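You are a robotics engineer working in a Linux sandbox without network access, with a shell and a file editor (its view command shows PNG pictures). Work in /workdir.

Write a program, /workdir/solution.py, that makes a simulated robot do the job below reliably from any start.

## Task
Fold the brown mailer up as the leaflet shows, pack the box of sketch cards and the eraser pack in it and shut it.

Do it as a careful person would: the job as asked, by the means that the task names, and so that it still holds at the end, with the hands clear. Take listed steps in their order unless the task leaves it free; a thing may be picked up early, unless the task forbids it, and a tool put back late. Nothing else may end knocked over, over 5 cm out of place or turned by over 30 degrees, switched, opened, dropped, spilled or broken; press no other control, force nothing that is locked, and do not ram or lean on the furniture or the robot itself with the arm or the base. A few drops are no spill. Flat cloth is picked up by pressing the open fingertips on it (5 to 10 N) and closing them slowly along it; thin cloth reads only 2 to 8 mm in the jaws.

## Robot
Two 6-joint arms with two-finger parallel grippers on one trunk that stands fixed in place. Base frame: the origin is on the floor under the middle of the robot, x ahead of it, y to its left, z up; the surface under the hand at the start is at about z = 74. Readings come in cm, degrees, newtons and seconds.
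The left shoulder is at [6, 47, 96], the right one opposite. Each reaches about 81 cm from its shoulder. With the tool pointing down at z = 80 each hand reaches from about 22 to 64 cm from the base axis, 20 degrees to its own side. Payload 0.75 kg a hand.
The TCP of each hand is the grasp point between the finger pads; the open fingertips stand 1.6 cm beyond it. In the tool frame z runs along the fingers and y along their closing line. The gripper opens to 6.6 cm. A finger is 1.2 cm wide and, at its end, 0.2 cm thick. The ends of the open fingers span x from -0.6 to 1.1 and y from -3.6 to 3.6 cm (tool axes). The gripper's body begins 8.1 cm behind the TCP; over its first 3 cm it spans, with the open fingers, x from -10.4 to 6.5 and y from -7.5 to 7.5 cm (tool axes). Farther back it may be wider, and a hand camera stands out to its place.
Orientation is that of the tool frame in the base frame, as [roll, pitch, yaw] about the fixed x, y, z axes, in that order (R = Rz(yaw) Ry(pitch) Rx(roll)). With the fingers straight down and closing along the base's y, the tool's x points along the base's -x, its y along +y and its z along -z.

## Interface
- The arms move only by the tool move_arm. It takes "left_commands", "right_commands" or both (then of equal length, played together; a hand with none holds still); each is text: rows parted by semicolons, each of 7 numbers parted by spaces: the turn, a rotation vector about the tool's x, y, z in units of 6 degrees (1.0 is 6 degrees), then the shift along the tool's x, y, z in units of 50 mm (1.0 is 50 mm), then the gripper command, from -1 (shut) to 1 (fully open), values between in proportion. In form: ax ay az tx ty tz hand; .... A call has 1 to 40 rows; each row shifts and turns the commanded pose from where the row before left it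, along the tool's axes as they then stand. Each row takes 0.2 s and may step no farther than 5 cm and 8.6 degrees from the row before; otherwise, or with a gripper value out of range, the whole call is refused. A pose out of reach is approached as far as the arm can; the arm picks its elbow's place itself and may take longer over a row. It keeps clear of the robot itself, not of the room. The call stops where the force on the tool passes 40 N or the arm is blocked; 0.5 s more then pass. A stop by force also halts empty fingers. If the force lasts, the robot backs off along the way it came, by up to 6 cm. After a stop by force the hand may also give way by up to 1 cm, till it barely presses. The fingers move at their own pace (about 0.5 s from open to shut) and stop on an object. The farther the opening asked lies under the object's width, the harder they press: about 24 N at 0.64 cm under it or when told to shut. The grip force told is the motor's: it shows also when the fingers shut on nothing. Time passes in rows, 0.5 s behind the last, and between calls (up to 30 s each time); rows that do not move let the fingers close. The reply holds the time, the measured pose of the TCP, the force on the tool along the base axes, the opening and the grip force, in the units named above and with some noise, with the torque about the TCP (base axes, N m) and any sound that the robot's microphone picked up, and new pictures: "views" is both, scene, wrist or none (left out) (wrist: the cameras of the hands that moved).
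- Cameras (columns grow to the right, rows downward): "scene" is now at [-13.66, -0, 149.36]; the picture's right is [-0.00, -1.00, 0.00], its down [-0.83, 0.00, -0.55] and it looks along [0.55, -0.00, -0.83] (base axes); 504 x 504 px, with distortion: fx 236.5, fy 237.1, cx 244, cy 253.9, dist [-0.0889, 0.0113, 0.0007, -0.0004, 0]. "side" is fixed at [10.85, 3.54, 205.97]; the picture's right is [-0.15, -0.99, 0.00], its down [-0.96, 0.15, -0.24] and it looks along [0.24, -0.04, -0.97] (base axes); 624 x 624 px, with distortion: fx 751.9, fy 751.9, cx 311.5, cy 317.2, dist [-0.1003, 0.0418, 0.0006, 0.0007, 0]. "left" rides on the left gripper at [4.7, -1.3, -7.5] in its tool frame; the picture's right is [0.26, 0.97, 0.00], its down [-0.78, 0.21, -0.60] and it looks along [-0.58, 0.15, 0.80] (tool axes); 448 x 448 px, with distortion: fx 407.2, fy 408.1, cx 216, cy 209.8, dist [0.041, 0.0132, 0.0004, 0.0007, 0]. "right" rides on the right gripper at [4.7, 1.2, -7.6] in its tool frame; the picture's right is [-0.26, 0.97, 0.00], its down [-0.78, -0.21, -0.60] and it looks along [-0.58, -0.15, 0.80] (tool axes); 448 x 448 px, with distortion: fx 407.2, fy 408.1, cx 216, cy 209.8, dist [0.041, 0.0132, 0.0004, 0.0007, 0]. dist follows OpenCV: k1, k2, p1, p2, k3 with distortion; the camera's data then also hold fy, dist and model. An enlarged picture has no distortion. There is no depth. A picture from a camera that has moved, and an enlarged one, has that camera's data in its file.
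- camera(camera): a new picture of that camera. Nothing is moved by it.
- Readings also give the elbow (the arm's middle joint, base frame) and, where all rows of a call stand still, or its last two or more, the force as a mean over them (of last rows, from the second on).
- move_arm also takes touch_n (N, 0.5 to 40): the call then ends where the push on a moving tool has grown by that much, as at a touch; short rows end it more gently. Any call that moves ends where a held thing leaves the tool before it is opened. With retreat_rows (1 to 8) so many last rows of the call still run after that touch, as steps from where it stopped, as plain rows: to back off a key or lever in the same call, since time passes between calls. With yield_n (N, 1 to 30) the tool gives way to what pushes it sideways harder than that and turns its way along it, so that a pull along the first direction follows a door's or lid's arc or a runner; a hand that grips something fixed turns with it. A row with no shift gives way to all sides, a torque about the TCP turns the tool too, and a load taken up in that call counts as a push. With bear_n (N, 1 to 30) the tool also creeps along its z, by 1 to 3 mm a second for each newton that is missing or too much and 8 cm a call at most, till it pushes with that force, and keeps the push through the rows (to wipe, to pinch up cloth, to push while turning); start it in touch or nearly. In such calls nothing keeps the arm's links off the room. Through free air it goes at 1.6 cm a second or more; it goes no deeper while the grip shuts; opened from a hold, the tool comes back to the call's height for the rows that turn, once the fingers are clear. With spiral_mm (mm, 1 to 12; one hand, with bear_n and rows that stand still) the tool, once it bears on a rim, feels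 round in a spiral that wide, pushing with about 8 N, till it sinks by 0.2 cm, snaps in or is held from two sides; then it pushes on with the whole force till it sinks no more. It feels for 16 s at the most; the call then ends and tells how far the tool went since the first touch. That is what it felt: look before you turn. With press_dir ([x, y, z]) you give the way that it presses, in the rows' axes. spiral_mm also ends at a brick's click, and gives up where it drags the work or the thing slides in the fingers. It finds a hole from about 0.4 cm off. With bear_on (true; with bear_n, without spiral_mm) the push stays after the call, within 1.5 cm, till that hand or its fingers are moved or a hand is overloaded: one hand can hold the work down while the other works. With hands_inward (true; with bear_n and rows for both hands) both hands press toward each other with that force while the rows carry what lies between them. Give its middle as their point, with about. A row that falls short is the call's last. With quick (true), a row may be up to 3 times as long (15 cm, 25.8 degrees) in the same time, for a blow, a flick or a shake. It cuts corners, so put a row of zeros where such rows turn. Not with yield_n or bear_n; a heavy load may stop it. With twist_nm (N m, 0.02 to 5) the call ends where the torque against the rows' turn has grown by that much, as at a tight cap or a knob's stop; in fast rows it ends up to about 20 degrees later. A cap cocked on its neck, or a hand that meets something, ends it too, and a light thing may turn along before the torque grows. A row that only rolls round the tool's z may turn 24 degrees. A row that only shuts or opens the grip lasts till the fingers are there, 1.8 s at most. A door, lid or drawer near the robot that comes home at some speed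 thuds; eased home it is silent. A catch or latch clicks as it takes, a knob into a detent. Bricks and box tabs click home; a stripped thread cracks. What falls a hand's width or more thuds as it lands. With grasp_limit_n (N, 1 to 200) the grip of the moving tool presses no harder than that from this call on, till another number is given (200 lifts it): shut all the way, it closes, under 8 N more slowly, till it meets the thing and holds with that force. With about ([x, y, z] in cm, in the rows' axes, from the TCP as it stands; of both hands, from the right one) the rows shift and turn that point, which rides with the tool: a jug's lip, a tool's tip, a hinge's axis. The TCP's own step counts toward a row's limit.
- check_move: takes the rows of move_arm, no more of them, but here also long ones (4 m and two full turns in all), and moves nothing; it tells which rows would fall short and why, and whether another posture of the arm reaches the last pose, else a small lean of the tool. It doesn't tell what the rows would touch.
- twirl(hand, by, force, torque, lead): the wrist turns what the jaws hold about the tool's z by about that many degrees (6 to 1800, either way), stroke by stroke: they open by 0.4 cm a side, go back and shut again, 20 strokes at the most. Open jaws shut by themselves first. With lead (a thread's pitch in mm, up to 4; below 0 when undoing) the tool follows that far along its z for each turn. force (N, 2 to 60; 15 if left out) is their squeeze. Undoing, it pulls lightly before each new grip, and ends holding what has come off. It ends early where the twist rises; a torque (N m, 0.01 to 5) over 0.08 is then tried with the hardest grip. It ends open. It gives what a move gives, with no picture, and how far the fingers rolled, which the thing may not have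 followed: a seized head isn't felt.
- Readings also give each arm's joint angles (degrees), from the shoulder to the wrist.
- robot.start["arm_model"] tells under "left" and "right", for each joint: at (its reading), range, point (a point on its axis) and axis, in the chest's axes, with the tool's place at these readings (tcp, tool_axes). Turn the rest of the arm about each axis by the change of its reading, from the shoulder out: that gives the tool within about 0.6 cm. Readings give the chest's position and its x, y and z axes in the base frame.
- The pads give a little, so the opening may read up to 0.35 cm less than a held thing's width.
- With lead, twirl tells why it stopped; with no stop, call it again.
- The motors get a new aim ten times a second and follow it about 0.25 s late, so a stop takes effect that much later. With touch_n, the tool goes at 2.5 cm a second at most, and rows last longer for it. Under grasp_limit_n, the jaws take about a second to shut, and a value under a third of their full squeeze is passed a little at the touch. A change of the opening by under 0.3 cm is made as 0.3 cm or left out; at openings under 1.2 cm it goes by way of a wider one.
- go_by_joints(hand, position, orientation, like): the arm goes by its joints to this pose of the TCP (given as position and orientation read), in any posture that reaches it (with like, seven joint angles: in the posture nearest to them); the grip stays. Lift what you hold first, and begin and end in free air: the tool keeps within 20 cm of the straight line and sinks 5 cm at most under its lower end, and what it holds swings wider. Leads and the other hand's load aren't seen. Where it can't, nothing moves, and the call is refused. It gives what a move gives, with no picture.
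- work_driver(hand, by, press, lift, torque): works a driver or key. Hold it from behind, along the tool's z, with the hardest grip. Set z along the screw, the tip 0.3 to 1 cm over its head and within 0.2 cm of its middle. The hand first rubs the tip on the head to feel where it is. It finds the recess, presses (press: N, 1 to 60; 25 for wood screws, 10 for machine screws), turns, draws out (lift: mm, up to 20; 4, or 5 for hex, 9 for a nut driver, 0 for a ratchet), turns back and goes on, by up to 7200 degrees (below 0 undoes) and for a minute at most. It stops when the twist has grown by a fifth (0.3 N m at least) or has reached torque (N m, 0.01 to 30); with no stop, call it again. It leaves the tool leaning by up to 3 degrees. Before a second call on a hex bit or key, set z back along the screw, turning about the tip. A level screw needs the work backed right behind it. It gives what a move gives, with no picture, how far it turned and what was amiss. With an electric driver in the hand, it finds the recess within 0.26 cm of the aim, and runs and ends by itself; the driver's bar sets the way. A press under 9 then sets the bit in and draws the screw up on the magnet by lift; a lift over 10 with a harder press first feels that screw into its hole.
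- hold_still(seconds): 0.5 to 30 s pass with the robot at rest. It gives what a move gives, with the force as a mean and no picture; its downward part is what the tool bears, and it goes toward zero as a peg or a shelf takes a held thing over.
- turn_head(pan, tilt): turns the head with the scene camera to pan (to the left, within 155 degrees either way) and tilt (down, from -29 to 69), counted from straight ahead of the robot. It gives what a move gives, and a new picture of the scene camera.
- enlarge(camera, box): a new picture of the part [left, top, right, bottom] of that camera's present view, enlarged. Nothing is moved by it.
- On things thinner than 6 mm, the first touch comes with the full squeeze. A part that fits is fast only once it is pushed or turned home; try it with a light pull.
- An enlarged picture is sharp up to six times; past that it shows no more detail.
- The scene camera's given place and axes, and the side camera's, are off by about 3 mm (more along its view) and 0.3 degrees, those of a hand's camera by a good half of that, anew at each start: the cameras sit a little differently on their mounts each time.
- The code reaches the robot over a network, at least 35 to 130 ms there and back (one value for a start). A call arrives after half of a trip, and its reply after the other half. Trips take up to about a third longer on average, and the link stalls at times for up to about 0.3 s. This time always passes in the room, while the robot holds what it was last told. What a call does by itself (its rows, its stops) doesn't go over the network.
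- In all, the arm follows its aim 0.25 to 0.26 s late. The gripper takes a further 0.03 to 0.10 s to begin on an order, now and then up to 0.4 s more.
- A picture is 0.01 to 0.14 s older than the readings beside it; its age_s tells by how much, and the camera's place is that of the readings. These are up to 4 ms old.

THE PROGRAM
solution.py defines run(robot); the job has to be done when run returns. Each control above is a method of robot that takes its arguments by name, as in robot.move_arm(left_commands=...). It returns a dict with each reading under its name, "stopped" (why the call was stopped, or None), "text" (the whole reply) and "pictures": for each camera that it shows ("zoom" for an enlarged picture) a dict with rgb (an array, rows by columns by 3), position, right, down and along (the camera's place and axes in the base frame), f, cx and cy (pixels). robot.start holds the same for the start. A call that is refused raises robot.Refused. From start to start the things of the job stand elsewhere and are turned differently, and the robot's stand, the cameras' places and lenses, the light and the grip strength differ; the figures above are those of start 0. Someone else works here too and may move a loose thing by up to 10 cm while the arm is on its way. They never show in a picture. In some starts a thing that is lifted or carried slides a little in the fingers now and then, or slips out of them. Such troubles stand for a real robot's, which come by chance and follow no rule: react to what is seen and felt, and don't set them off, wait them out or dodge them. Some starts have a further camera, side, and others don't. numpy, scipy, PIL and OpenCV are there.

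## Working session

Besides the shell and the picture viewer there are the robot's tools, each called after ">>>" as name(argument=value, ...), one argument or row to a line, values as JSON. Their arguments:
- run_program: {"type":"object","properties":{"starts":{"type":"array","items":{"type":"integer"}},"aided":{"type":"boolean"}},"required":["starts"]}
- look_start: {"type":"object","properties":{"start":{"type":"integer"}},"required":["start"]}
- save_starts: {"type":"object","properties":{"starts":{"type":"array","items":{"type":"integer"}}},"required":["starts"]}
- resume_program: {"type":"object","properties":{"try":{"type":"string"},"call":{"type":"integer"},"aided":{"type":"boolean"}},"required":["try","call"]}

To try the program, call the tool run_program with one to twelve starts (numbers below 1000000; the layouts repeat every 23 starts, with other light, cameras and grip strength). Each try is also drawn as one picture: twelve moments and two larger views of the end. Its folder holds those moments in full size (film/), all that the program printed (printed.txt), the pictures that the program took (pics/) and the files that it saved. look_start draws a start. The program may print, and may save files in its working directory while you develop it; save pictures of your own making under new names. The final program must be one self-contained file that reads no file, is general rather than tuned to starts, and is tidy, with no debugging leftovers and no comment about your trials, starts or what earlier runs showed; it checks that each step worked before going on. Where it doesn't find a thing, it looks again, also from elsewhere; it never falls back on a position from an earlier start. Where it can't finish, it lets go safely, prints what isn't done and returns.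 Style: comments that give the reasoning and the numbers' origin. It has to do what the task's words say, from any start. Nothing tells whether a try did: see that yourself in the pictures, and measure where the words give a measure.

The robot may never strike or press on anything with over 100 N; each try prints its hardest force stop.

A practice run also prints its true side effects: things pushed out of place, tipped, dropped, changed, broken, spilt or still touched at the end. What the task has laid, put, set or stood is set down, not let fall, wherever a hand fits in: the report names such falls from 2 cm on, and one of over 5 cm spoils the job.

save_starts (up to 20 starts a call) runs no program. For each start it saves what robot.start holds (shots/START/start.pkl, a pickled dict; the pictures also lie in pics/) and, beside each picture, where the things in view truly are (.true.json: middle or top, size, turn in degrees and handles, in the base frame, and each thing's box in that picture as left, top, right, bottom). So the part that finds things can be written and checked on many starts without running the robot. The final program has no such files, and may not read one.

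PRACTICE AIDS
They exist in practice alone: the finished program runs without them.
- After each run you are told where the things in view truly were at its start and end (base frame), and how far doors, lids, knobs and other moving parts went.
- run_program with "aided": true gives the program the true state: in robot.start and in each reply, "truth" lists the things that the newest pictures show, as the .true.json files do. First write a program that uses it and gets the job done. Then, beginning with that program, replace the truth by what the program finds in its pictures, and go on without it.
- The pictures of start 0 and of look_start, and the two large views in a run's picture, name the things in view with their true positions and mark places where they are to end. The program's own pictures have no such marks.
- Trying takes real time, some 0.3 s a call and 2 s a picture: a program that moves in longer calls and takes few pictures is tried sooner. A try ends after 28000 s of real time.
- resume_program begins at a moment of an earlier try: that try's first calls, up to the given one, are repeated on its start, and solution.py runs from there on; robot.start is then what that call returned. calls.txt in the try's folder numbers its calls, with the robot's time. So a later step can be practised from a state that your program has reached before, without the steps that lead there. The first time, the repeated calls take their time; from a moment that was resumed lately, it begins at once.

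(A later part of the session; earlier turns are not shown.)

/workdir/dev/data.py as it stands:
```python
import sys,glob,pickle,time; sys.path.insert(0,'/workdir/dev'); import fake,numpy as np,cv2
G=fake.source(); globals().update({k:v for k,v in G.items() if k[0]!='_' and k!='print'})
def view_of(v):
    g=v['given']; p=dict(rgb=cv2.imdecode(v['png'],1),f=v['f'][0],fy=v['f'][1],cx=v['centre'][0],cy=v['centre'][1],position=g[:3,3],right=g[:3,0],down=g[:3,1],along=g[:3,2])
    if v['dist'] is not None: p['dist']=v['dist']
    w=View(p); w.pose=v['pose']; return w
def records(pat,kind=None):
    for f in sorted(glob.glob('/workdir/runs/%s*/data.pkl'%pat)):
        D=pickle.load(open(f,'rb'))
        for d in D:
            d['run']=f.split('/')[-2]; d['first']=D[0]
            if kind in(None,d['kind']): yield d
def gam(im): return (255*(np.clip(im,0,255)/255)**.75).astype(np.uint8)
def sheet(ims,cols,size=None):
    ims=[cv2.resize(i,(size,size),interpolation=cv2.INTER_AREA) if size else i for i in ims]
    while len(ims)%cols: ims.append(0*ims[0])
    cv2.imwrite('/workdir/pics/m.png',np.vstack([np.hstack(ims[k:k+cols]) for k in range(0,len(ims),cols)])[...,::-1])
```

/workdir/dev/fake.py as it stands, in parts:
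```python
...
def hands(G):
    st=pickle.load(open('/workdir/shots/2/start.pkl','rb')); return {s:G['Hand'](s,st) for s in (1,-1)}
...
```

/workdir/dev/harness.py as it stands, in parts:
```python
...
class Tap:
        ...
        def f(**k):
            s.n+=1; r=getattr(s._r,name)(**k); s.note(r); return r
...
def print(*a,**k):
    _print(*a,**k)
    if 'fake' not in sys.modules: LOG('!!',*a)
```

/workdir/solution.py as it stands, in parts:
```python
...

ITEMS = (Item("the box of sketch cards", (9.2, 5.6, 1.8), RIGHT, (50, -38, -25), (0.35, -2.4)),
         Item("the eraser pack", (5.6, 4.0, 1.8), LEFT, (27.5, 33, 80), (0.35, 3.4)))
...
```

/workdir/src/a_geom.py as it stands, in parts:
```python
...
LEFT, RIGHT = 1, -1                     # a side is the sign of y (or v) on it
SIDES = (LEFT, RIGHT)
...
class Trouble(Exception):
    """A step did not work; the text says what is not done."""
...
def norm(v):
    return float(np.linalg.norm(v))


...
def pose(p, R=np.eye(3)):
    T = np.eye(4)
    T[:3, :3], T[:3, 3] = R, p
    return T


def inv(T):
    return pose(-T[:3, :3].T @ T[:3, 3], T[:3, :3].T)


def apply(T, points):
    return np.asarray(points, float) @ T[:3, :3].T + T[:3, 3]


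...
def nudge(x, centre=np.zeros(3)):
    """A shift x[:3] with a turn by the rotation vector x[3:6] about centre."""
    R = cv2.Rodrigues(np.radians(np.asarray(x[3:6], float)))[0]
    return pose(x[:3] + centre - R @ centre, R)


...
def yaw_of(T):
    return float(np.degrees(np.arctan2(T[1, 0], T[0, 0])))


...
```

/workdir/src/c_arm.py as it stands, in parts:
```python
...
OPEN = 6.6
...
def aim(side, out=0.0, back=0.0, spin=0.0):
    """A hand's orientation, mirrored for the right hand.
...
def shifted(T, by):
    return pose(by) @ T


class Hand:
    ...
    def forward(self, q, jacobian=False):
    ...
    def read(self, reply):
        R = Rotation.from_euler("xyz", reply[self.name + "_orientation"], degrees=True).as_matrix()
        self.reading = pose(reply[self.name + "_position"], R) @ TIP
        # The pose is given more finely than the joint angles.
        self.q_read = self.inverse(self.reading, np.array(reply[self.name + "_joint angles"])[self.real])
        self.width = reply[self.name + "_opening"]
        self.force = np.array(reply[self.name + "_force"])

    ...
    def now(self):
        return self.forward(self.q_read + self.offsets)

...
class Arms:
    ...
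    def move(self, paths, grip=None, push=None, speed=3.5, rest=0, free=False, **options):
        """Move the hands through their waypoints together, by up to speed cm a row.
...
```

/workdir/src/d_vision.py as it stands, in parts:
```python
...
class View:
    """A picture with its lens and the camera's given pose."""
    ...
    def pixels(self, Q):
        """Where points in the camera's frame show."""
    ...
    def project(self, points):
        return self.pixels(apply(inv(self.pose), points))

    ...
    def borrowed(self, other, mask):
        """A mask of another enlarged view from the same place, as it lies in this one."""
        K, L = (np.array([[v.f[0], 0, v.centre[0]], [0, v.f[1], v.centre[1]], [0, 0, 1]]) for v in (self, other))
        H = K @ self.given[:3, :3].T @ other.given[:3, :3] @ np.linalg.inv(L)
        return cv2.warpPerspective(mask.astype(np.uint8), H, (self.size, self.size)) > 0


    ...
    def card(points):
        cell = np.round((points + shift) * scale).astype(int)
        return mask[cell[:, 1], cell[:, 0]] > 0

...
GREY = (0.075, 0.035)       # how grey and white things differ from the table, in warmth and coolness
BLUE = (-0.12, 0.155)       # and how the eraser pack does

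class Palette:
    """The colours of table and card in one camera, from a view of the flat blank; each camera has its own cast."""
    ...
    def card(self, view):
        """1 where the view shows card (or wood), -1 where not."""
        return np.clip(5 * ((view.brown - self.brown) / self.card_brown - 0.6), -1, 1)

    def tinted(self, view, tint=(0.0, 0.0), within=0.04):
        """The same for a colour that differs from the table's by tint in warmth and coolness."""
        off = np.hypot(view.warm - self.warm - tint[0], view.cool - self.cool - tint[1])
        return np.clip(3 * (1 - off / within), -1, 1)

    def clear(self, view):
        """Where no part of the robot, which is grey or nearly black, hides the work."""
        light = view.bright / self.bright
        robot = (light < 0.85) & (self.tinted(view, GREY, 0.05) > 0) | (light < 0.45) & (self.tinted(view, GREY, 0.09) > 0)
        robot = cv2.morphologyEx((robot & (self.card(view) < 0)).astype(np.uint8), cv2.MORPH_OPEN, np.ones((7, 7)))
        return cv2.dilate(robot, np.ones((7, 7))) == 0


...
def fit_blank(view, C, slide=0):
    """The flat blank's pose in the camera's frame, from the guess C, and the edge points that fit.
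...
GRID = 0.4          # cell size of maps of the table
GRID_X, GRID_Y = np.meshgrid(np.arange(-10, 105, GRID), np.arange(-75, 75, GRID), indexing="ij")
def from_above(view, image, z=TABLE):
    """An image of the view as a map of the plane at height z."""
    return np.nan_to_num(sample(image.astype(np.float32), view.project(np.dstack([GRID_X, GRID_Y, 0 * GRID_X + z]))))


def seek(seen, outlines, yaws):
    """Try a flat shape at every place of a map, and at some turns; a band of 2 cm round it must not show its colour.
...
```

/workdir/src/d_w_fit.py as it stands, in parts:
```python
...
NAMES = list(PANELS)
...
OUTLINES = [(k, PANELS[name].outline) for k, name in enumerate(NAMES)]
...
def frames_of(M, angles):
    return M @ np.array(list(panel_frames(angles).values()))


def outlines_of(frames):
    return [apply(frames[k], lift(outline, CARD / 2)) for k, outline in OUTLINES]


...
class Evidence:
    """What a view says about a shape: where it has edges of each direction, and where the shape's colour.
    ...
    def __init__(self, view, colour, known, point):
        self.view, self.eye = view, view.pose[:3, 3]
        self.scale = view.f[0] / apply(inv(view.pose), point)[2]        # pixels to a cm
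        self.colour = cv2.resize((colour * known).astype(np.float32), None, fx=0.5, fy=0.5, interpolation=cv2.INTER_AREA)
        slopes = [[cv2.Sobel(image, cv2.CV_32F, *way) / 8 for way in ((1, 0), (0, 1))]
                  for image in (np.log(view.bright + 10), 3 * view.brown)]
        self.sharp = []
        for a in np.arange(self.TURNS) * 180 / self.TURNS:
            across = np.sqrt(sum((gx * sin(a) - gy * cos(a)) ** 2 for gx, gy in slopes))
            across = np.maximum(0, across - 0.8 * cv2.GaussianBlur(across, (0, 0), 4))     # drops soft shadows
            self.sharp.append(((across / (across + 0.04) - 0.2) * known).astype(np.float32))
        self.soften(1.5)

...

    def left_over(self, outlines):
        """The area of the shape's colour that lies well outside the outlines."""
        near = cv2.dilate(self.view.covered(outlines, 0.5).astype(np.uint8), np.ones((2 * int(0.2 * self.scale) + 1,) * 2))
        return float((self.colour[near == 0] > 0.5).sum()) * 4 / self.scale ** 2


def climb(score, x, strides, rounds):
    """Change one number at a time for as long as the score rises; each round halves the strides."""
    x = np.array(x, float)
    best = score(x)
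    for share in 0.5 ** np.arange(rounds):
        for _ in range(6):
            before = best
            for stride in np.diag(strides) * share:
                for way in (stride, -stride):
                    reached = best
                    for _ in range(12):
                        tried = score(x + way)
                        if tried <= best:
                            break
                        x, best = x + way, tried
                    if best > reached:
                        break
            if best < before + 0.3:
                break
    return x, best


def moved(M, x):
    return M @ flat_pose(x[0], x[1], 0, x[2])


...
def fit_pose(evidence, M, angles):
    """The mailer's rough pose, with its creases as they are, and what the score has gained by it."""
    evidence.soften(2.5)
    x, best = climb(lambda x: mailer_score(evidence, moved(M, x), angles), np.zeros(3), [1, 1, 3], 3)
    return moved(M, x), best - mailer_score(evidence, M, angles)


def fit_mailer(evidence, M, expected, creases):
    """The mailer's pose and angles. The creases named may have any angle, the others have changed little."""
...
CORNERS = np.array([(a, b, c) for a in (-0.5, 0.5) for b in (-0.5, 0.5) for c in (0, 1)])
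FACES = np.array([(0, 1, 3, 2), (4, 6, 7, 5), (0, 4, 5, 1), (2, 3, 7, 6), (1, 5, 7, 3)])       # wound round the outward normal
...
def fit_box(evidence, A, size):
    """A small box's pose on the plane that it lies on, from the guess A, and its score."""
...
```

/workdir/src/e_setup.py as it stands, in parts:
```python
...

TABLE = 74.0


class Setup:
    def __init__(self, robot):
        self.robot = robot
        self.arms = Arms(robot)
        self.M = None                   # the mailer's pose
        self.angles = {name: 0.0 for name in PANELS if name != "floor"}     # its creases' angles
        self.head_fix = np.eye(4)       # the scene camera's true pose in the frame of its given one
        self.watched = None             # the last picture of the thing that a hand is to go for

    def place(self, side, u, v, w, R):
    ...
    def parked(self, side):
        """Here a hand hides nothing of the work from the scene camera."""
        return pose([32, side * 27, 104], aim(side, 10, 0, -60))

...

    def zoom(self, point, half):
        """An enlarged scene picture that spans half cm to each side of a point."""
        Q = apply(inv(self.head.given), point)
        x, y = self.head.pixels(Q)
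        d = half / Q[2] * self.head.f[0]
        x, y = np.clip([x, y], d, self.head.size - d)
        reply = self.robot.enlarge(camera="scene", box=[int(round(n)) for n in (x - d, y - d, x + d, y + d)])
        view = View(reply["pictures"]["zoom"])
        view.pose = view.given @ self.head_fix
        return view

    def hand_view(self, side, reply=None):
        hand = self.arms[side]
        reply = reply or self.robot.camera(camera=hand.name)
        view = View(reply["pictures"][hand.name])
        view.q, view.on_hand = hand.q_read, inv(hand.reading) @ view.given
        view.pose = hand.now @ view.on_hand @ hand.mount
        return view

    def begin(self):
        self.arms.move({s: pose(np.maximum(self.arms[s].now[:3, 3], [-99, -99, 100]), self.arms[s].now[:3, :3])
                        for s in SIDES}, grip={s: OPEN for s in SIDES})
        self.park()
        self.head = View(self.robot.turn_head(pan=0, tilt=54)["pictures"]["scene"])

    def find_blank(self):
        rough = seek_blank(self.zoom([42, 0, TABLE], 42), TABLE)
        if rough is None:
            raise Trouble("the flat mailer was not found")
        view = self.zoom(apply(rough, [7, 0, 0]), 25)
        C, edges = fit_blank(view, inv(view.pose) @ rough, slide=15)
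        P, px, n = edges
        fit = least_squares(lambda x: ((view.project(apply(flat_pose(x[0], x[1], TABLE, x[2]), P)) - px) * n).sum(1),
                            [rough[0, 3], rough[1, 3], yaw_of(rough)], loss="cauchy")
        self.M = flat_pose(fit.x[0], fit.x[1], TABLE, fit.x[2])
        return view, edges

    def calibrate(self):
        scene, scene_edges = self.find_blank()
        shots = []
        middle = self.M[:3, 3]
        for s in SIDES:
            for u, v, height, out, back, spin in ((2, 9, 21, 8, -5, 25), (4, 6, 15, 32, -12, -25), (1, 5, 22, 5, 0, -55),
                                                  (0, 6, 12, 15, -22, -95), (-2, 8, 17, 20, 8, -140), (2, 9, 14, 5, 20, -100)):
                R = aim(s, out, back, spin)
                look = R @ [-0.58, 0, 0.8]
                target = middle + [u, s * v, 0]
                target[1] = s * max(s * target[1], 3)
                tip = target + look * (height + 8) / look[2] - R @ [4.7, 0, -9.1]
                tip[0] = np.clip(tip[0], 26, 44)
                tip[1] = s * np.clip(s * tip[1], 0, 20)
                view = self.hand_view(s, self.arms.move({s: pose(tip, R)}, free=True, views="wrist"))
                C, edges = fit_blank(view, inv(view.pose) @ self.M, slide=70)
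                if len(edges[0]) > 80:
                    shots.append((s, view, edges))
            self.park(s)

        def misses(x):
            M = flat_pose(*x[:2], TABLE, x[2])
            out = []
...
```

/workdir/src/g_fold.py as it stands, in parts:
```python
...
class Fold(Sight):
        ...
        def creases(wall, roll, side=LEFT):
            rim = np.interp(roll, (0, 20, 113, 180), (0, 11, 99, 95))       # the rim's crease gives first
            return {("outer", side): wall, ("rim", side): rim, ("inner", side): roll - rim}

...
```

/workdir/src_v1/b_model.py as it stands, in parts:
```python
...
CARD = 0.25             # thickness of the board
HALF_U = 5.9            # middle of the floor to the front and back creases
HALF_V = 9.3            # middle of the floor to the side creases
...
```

```bash
cd /workdir; python3 - <<'EOF'
s=open('src/d_w_fit.py').read()
a=s.index("    def left_over("); b=s.index("def climb(")
s=s[:a].rstrip()+"\n\n\n"+s[b:]
s=s.replace("self.view, self.eye = view, view.pose[:3, 3]","self.view, self.eye, self.known = view, view.pose[:3, 3], known")
open('src/d_w_fit.py','w').write(s)

s=open('src/e_setup.py').read()
s=s.replace('''TABLE = 74.0


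''','').replace('''        self.watched = None             # the last picture of the thing that a hand is to go for
''','''        self.palettes = {}              # by the side of a hand camera, and under 0 for the scene camera
''')
a=s.index("    def zoom(self, point, half):"); b=s.index("    def hand_view(")
s=s[:a]+'''    def zoom(self, points, margin):
        """An enlarged scene picture of some points, with a margin in cm round them."""
        px = self.head.project(np.reshape(points, (-1, 3)))
        low, high = px.min(0), px.max(0)
        half = (high - low).max() / 2 + margin * self.head.f[0] / 92        # the work is some 92 cm from the camera
        half = np.clip(half, self.head.size / 12, self.head.size / 2)       # more than six times shows no more
        x, y = np.clip((low + high) / 2, half, self.head.size - half)
        reply = self.robot.enlarge(camera="scene", box=[int(round(n)) for n in (x - half, y - half, x + half, y + half)])
        view = View(reply["pictures"]["zoom"])
        view.pose = view.given @ self.head_fix
        return view

    def overview(self):
        return self.zoom([47, 0, TABLE], 56)

'''+s[b:]
a=s.index("    def begin(self):")
s=s[:a]+'''    def begin(self):
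        self.arms.move({s: pose(np.maximum(self.arms[s].now[:3, 3], [-99, -99, 100]), self.arms[s].now[:3, :3])
                        for s in SIDES}, grip={s: OPEN for s in SIDES})
        self.park()
        for tilt in (54, 62, 44):
            self.head = View(self.robot.turn_head(pan=0, tilt=tilt)["pictures"]["scene"])
            view = self.zoom([42, 0, TABLE], 42)
            self.M, score = seek(from_above(view, Palette(view).card(view)), [o for _, o in OUTLINES], range(-90, 91, 3))
            if score > 0.6:
                return
        raise Trouble("the flat mailer was not found")

    def measure_blank(self):
        view = self.zoom(apply(self.M, [7, 0, 0]), 25)
        _, (P, px, n) = fit_blank(view, inv(view.pose) @ self.M, slide=15)
        if len(P) > 80:
            fit = least_squares(lambda x: ((view.project(apply(moved(self.M, x), P)) - px) * n).sum(1), np.zeros(3),
                                loss="cauchy")
            self.M = moved(self.M, fit.x)
        return view, (P, px, n)

    def hand_shots(self, side):
        """Views of the blank from six postures that differ as much as the work's will, with the edges found in them."""
        shots = []
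        for u, v, height, out, back, spin in ((2, 9, 21, 8, -5, 25), (4, 6, 15, 32, -12, -25), (1, 5, 22, 5, 0, -55),
                                              (0, 6, 12, 15, -22, -95), (-2, 8, 17, 20, 8, -140), (2, 9, 14, 5, 20, -100)):
            R = aim(side, out, back, spin)
            look = R @ [-0.58, 0, 0.8]          # the camera's axis; it sits 4.7 beside and 9.1 behind the fingertips
            target = self.M[:3, 3] + [u, side * v, 0]
            target[1] = side * max(side * target[1], 3)
            tip = target + look * (height + 8) / look[2] - R @ [4.7, 0, -9.1]
            tip[:2] = np.clip(tip[0], 26, 44), side * np.clip(side * tip[1], 0, 20)
            view = self.hand_view(side, self.arms.move({side: pose(tip, R)}, free=True, views="wrist"))
            _, edges = fit_blank(view, inv(view.pose) @ self.M, slide=70)
            if len(edges[0]) > 80:
                shots.append((view, edges))
        self.park(side)
        return shots

    def calibrate(self):
        """Find the arms' joint offsets and the cameras' true poses from their views of the flat blank.

        The readings alone put the fingertips up to 2 cm off; after this, hands and cameras agree to about 2 mm.
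        """
        for _ in range(3):
            self.begin()
            self.measure_blank()
            before, shots = self.M, {s: self.hand_shots(s) for s in SIDES}
            shots[0] = [self.measure_blank()]
            if min(len(shots[s]) for s in SIDES) >= 3 and len(shots[0][0][1][0]) > 80 and norm(self.M - before) < 0.2:
                break
        else:
            raise Trouble("the cameras got no steady view of the flat mailer")
        part = {0: slice(3, 9), LEFT: slice(9, 21), RIGHT: slice(21, 33)}
        # How far off each unknown is likely to be: the cameras as specified, the wrist's joints by some degrees.
        spread = np.r_[.3, .3, .6, .3, .3, .3, np.tile([1, .3, .3, 3, 3, 3, .15, .15, .4, .2, .2, .2], 2)]

        def misses(x):
            out = [x[3:] / spread]
            for s, views in shots.items():
                y = x[part[s]]
                for view, (P, px, n) in views:
                    camera = (self.arms[s].forward(view.q + y[:6]) @ view.on_hand if s else view.given) @ nudge(y[-6:])
                    seen = view.pixels(apply(inv(camera) @ moved(self.M, x), P[::2]))
                    out.append(0.3 * ((seen - px[::2]) * n[::2]).sum(1))
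            return np.concatenate(out)

        x = least_squares(misses, least_squares(misses, np.zeros(33), max_nfev=12).x, loss="soft_l1", max_nfev=12).x
        self.M, self.head_fix = moved(self.M, x), nudge(x[part[0]])
        for s in SIDES:
            self.arms[s].offsets, self.arms[s].mount = x[part[s]][:6], nudge(x[part[s]][6:])
        self.palettes = {s: Palette(max(views, key=lambda shot: len(shot[1][0]))[0]) for s, views in shots.items()}


'''
open('src/e_setup.py','w').write(s)
EOF
cat > src/f_sight.py <<'EOF'
# ---------------------------------------------------------------------------
# Looking at the room, the mailer and the things to be packed
# ---------------------------------------------------------------------------

class Item:
    """A thing to be packed: the hand that takes it, its colour, where it waits and where it goes in the tray."""

    def __init__(self, name, size, side, tint, brightness, waits, goes):
        self.name, self.size, self.side = name, np.array(size), side
        self.tint, self.brightness = tint, brightness
        self.waits, self.goes = waits, goes
        self.pose, self.on_edge = None, False

    def colour(self, view, palette):
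        """1 where the view has the thing's tint, -1 where not."""
        return palette.tinted(view, self.tint, 0.62 * norm(self.tint))

    def shape(self, on_edge):
        return self.size[[0, 2, 1]] if on_edge else self.size


def make_items():
    """Their brightness, against the table's, tells them from the grey robot and from the dark blue cup."""
    return (Item("the box of sketch cards", (9.2, 5.6, 1.8), RIGHT, GREY, 1.05, (50, -38, -25), (0.35, -2.4)),
            Item("the eraser pack", (5.6, 4.0, 1.8), LEFT, BLUE, 0.68, (27.5, 33, 80), (0.35, 3.4)))


GROUPS = ([[name] + [(name + " ear", s) for s in SIDES] for name in ("back", "front")]
          + [[("outer", s), ("inner", s)] for s in SIDES] + [["lid", "tuck"] + [("wing", s) for s in SIDES]])


class Sight(Setup):
    def survey(self):
        """Measure where the table begins, and where the wooden easel to the left and the leaflet behind the work stand."""
        view, palette = self.overview(), self.palettes[0]
        blank = cv2.dilate(view.covered(outlines_of(frames_of(self.M, {}))).astype(np.uint8), np.ones((5, 5))) > 0
        wood = (palette.card(view) > 0) & ~blank
        self.backdrop = view, cv2.dilate(wood.astype(np.uint8), np.ones((4, 4)))    # brown, as are the leaflet's drawings

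        def least(values, where, otherwise):
            return float(values[where].min()) if where.any() else otherwise

        easel = cv2.morphologyEx(from_above(view, wood), cv2.MORPH_OPEN, np.ones((5, 5))) > 0.5
        easel &= (GRID_X > 36) & (GRID_X < 57) & (GRID_Y > 15)
        self.easel_y = least(GRID_Y, easel, 55.0)
        self.easel_x = least(GRID_X, easel & (GRID_Y < self.easel_y + 8), 45.0)
        white = from_above(view, (palette.tinted(view, GREY) > 0) & (view.bright > 1.2 * palette.bright))
        white = (white * (GRID_Y < self.easel_y)).sum(1) * GRID > 20
        self.leaflet_x = least(GRID_X[:, 0], white & (GRID_X[:, 0] > 55), 85.0)
        green = from_above(view, (palette.tinted(view) > 0) & (view.bright > 0.6 * palette.bright))
        self.table_x = least(GRID_X[:, 0], (green * (GRID_Y > 15)).sum(1) * GRID > 12, 22.0)

    def room(self, P):
        """How far the nearest of some points keeps from the easel, the things beside it and the leaflet."""
        x, y, z = (P - [self.easel_x, self.easel_y, TABLE]).T
        return min(np.maximum.reduce([-x, x - 14, -y, z - 5]).min(),            # the easel's foot
                   np.maximum.reduce([6 - x, x - 15, -y, z - 16.5]).min(),      # its board
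                   np.maximum(8 - y, z - 7).min(),                              # the cup
                   (self.leaflet_x + 0.3 * z - P[:, 0]).min())                  # the leaflet leans back

    def card_evidence(self, M, angles, margin=3.5):
        view, palette = self.zoom(np.vstack(outlines_of(frames_of(M, angles))), margin), self.palettes[0]
        return Evidence(view, palette.card(view), palette.clear(view) & ~view.borrowed(*self.backdrop), M[:3, 3])

    def misfit(self, evidence, M, angles):
        """The area of card that shows beside the model, and of table that shows within it."""
        view, palette = evidence.view, self.palettes[0]
        covered = view.covered(outlines_of(frames_of(M, angles))).astype(np.uint8)
        slack = np.ones((2 * round(0.4 * evidence.scale) + 1,) * 2)
        wrong = (cv2.dilate(covered, slack) == 0) & (palette.card(view) > 0) \
            | (cv2.erode(covered, slack) > 0) & (palette.tinted(view) > 0)
        return (wrong & evidence.known).sum() / evidence.scale ** 2

    def look(self, creases=()):
        """Measure the mailer's pose and angles anew. Where the model does not fit, look wider and doubt all creases."""
        M, angles = self.M, self.angles
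        for margin, groups in ((3.5, [creases]), (3.5, [creases]), (16, GROUPS), (3.5, GROUPS)):
            evidence, before = self.card_evidence(M, angles, margin), M
            for group in groups:
                M, angles = fit_mailer(evidence, M, angles, group)
            if margin < 5 and norm(M[:3, 3] - before[:3, 3]) < 2.5 and self.misfit(evidence, M, angles) < 15:
                self.M, self.angles = M, angles
                return
        raise Trouble("the mailer is not in a shape that is recognised")

    def expect_unmoved(self):
        """Someone may have moved the mailer while the hands were on their way, unless one of them holds it down."""
        if not any(hand.push.any() for hand in self.arms.hands.values()):
            M, gain = fit_pose(self.card_evidence(self.M, self.angles), self.M, self.angles)
            if gain > 10 and (norm(M[:3, 3] - self.M[:3, 3]) > 0.7 or abs(yaw_of(inv(self.M) @ M)) > 3.5):
                raise Trouble("the mailer has been moved")

    def in_tray(self, A):
        u, v, _ = (inv(self.M) @ A)[:3, 3]
        return self.angles["front"] > 60 and abs(u) < HALF_U and abs(v) < HALF_V

    def find(self, item):
        """Note where a thing lies. Where it is not seen, a hand may hide it: look again with the hands elsewhere."""
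        palette = self.palettes[0]
        for aside in (0, 10, -9):
            if aside:
                self.park()
                self.arms.move({s: shifted(self.parked(s), [2, s * aside, 5]) for s in SIDES})
            view = self.overview()
            seen = from_above(view, (item.colour(view, palette) > 0) & (view.bright > item.brightness * palette.bright),
                              TABLE + item.size[2])
            seen *= (GRID_X > 21) & (GRID_X < self.leaflet_x - 1.5) & ((GRID_Y < self.easel_y - 1) | (GRID_X < self.easel_x))
            A, score = seek(seen, [(CORNERS * item.size)[FACES[-1], :2]], range(0, 180, 15))
            if score > 0.25:
                break
        else:
            raise Trouble("%s was not found" % item.name)
        view = self.zoom(A[:3, 3], 12)
        known = palette.clear(view)
        if self.in_tray(A):
            A = shifted(A, CARD * Z)
            known &= ~view.covered([outlines_of(frames_of(self.M, self.angles))[NAMES.index("front")]])
        evidence = Evidence(view, item.colour(view, palette), known, A[:3, 3])
        fits = [(*fit_box(evidence, moved(A, [0, 0, yaw]), item.shape(on_edge)), on_edge)
                for on_edge in (False, True) for yaw in (0, 60, 120)]
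        item.pose, _, item.on_edge = max(fits, key=lambda fit: fit[1] - 4 * fit[2])
        if aside:
            self.park()

    def close_look(self, item):
        """A thing's pose as the hand above it sees it: the open fingers clear the box of cards by only 5 mm."""
        view, palette = self.hand_view(item.side), self.palettes[item.side]
        evidence = Evidence(view, item.colour(view, palette), palette.clear(view), item.pose[:3, 3])
        A, score = fit_box(evidence, item.pose, item.size)
        if score < 0.4 * item.size[0] * item.size[1] or norm(A[:3, 3] - item.pose[:3, 3]) > 2 \
                or abs(yaw_of(inv(item.pose) @ A)) > 15:
            raise Trouble("%s has been moved" % item.name)
        return A


EOF
cat > /tmp/t6.py <<'EOF'
exec(open('/workdir/dev/vt.py').read())
R=[d for d in records('05','find')]
L={}
for d in records('05','look'): L.setdefault(d['run'],d)
class J(Sight):
    def __init__(s,d): s.d=d; s.M=d['first']['M']; s.palettes={0:Palette(view_of(L[d['run']]['views'][1]))}; s.view=view_of(d['first']['views'][0]); s.survey(); s.view=view_of(d['views'][0]); s.M=d['M']; s.angles=d['angles']
    def overview(s): return s.view
    def zoom(s,*a): return view_of(s.d['views'][1])
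    def park(s): raise Trouble('not found')
last=None
for k,d in enumerate(R):
    if k in (21,22,23,24,25,38,39,40,41,42,50,51,52,53,54,8,9,10,12,13): continue
    j=J(d); it=make_items()[d['side']>0]; t=time.time()
    if d['run']!=last: print(d['run'],j.easel_x,j.easel_y,j.leaflet_x,j.table_x); last=d['run']
    try: j.find(it)
    except Trouble as e: print(k,e); continue
    print(k,d['side'],d['A'][:2,3],(it.pose-d['A'])[:3,3],'%.1f'%((yaw_of(it.pose)-yaw_of(d['A'])+90)%180-90),it.on_edge,'t%.1f'%(time.time()-t))
EOF
sed -i 's/^ITEMS.*//' src/j_job.py; python3 /tmp/t6.py
```

```text
053_start0 43.60000000000005 28.600000000001472 64.40000000000006 22.800000000000026
0 -1 [ 51.54 -25.64] [-0.17  0.2   0.  ] 0.6 False t0.5
1 -1 [ 50.11 -43.23] [-0.07  0.24  0.  ] 0.2 False t0.4
2 1 [53.76 14.34] [-0.24 -0.03  0.  ] 0.2 False t0.3
3 1 [26.54 25.35] [-0.09 -0.12  0.  ] -0.4 False t0.3
4 -1 [ 50.11 -43.23] [-0.07  0.22  0.  ] 0.2 False t0.4
5 -1 [40.88 -7.86] [-0.11 -0.02 -0.05] 0.2 False t0.4
6 1 [26.54 25.35] [-0.09 -0.12  0.  ] -0.4 False t0.3
7 1 [26.54 25.45] [-0.09 -0.18  0.  ] 0.4 False t0.3
11 1 [22.91 20.58] [-0.11 -0.13  0.  ] 0.5 False t0.3
054_start1 43.60000000000005 24.600000000001415 67.60000000000007 22.400000000000027
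14 -1 [ 54.89 -29.85] [-0.16  0.13  0.  ] 0.2 False t0.4
15 -1 [ 49.75 -43.68] [-0.2   0.23  0.  ] -0.0 False t0.4
16 1 [55.74  5.25] [-0.19 -0.17  0.  ] -0.2 False t0.4
17 1 [28.25 27.33] [-0.06 -0.23  0.  ] -0.7 False t0.4
18 -1 [ 49.75 -43.68] [-0.2  0.2  0. ] -0.0 False t0.4
19 not found
20 not found
054_start3 42.80000000000005 34.20000000000155 67.60000000000007 22.00000000000003
26 -1 [ 35.19 -29.04] [-0.13  0.11  0.  ] -0.1 False t0.4
27 -1 [ 49.96 -37.91] [-0.25  0.12  0.  ] -0.4 False t0.4
28 1 [53.83 23.72] [-0.17 -0.26  0.  ] -0.1 False t0.4
29 1 [27.35 32.9 ] [ 0.03 -0.24  0.  ] -0.1 False t0.4
30 -1 [ 49.96 -37.91] [-0.25  0.12  0.  ] -0.4 False t0.4
31 -1 [40.66 -2.39] [-0.09 -0.   -0.05] 0.1 False t0.4
32 1 [27.35 32.9 ] [ 0.03 -0.24  0.  ] -0.1 False t0.4
33 1 [40.4   4.11] [-0.05 -0.06 -0.05] 0.5 False t0.4
054_start4 48.00000000000005 24.20000000000141 69.20000000000007 23.60000000000003
34 -1 [ 50.59 -33.99] [-0.19  0.14  0.  ] -0.3 False t0.4
35 -1 [ 49.67 -43.5 ] [-0.17  0.08  0.  ] -0.3 False t0.4
36 1 [63.48 12.52] [-0.29 -0.21  0.  ] 0.1 False t0.4
37 1 [63.48 12.52] [-0.29 -0.21  0.  ] 0.1 False t0.4
054_start5 42.80000000000005 38.600000000001614 67.20000000000007 22.00000000000003
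43 -1 [ 52.27 -27.23] [-0.11  0.22  0.  ] 0.2 False t0.4
44 -1 [ 49.68 -38.03] [-0.15  0.25  0.  ] 0.0 False t0.4
45 1 [61.01 29.68] [-0.21 -0.09  0.  ] -0.1 False t0.4
46 1 [26.81 33.05] [-0.  -0.1  0. ] -0.3 False t0.4
47 -1 [ 49.68 -38.03] [-0.14  0.26  0.  ] 0.0 False t0.4
48 -1 [ 49.48 -38.43] [ 1.37 -0.54  0.  ] 0.1 True t0.4
49 -1 [ 49.18 -38.93] [ 2.08 -0.89  0.  ] -0.1 True t0.4
055_start5 42.80000000000005 38.600000000001614 67.20000000000007 22.00000000000003
55 -1 [ 52.28 -27.21] [-0.11  0.19  0.  ] 0.5 False t0.4
56 -1 [ 49.79 -38.12] [-0.16  0.22  0.  ] 0.0 False t0.4
57 -1 [ 49.79 -38.12] [-0.16  0.22  0.  ] 0.0 False t0.4
58 -1 [ 49.59 -38.42] [-0.04  0.24  0.  ] 0.1 False t0.4
```

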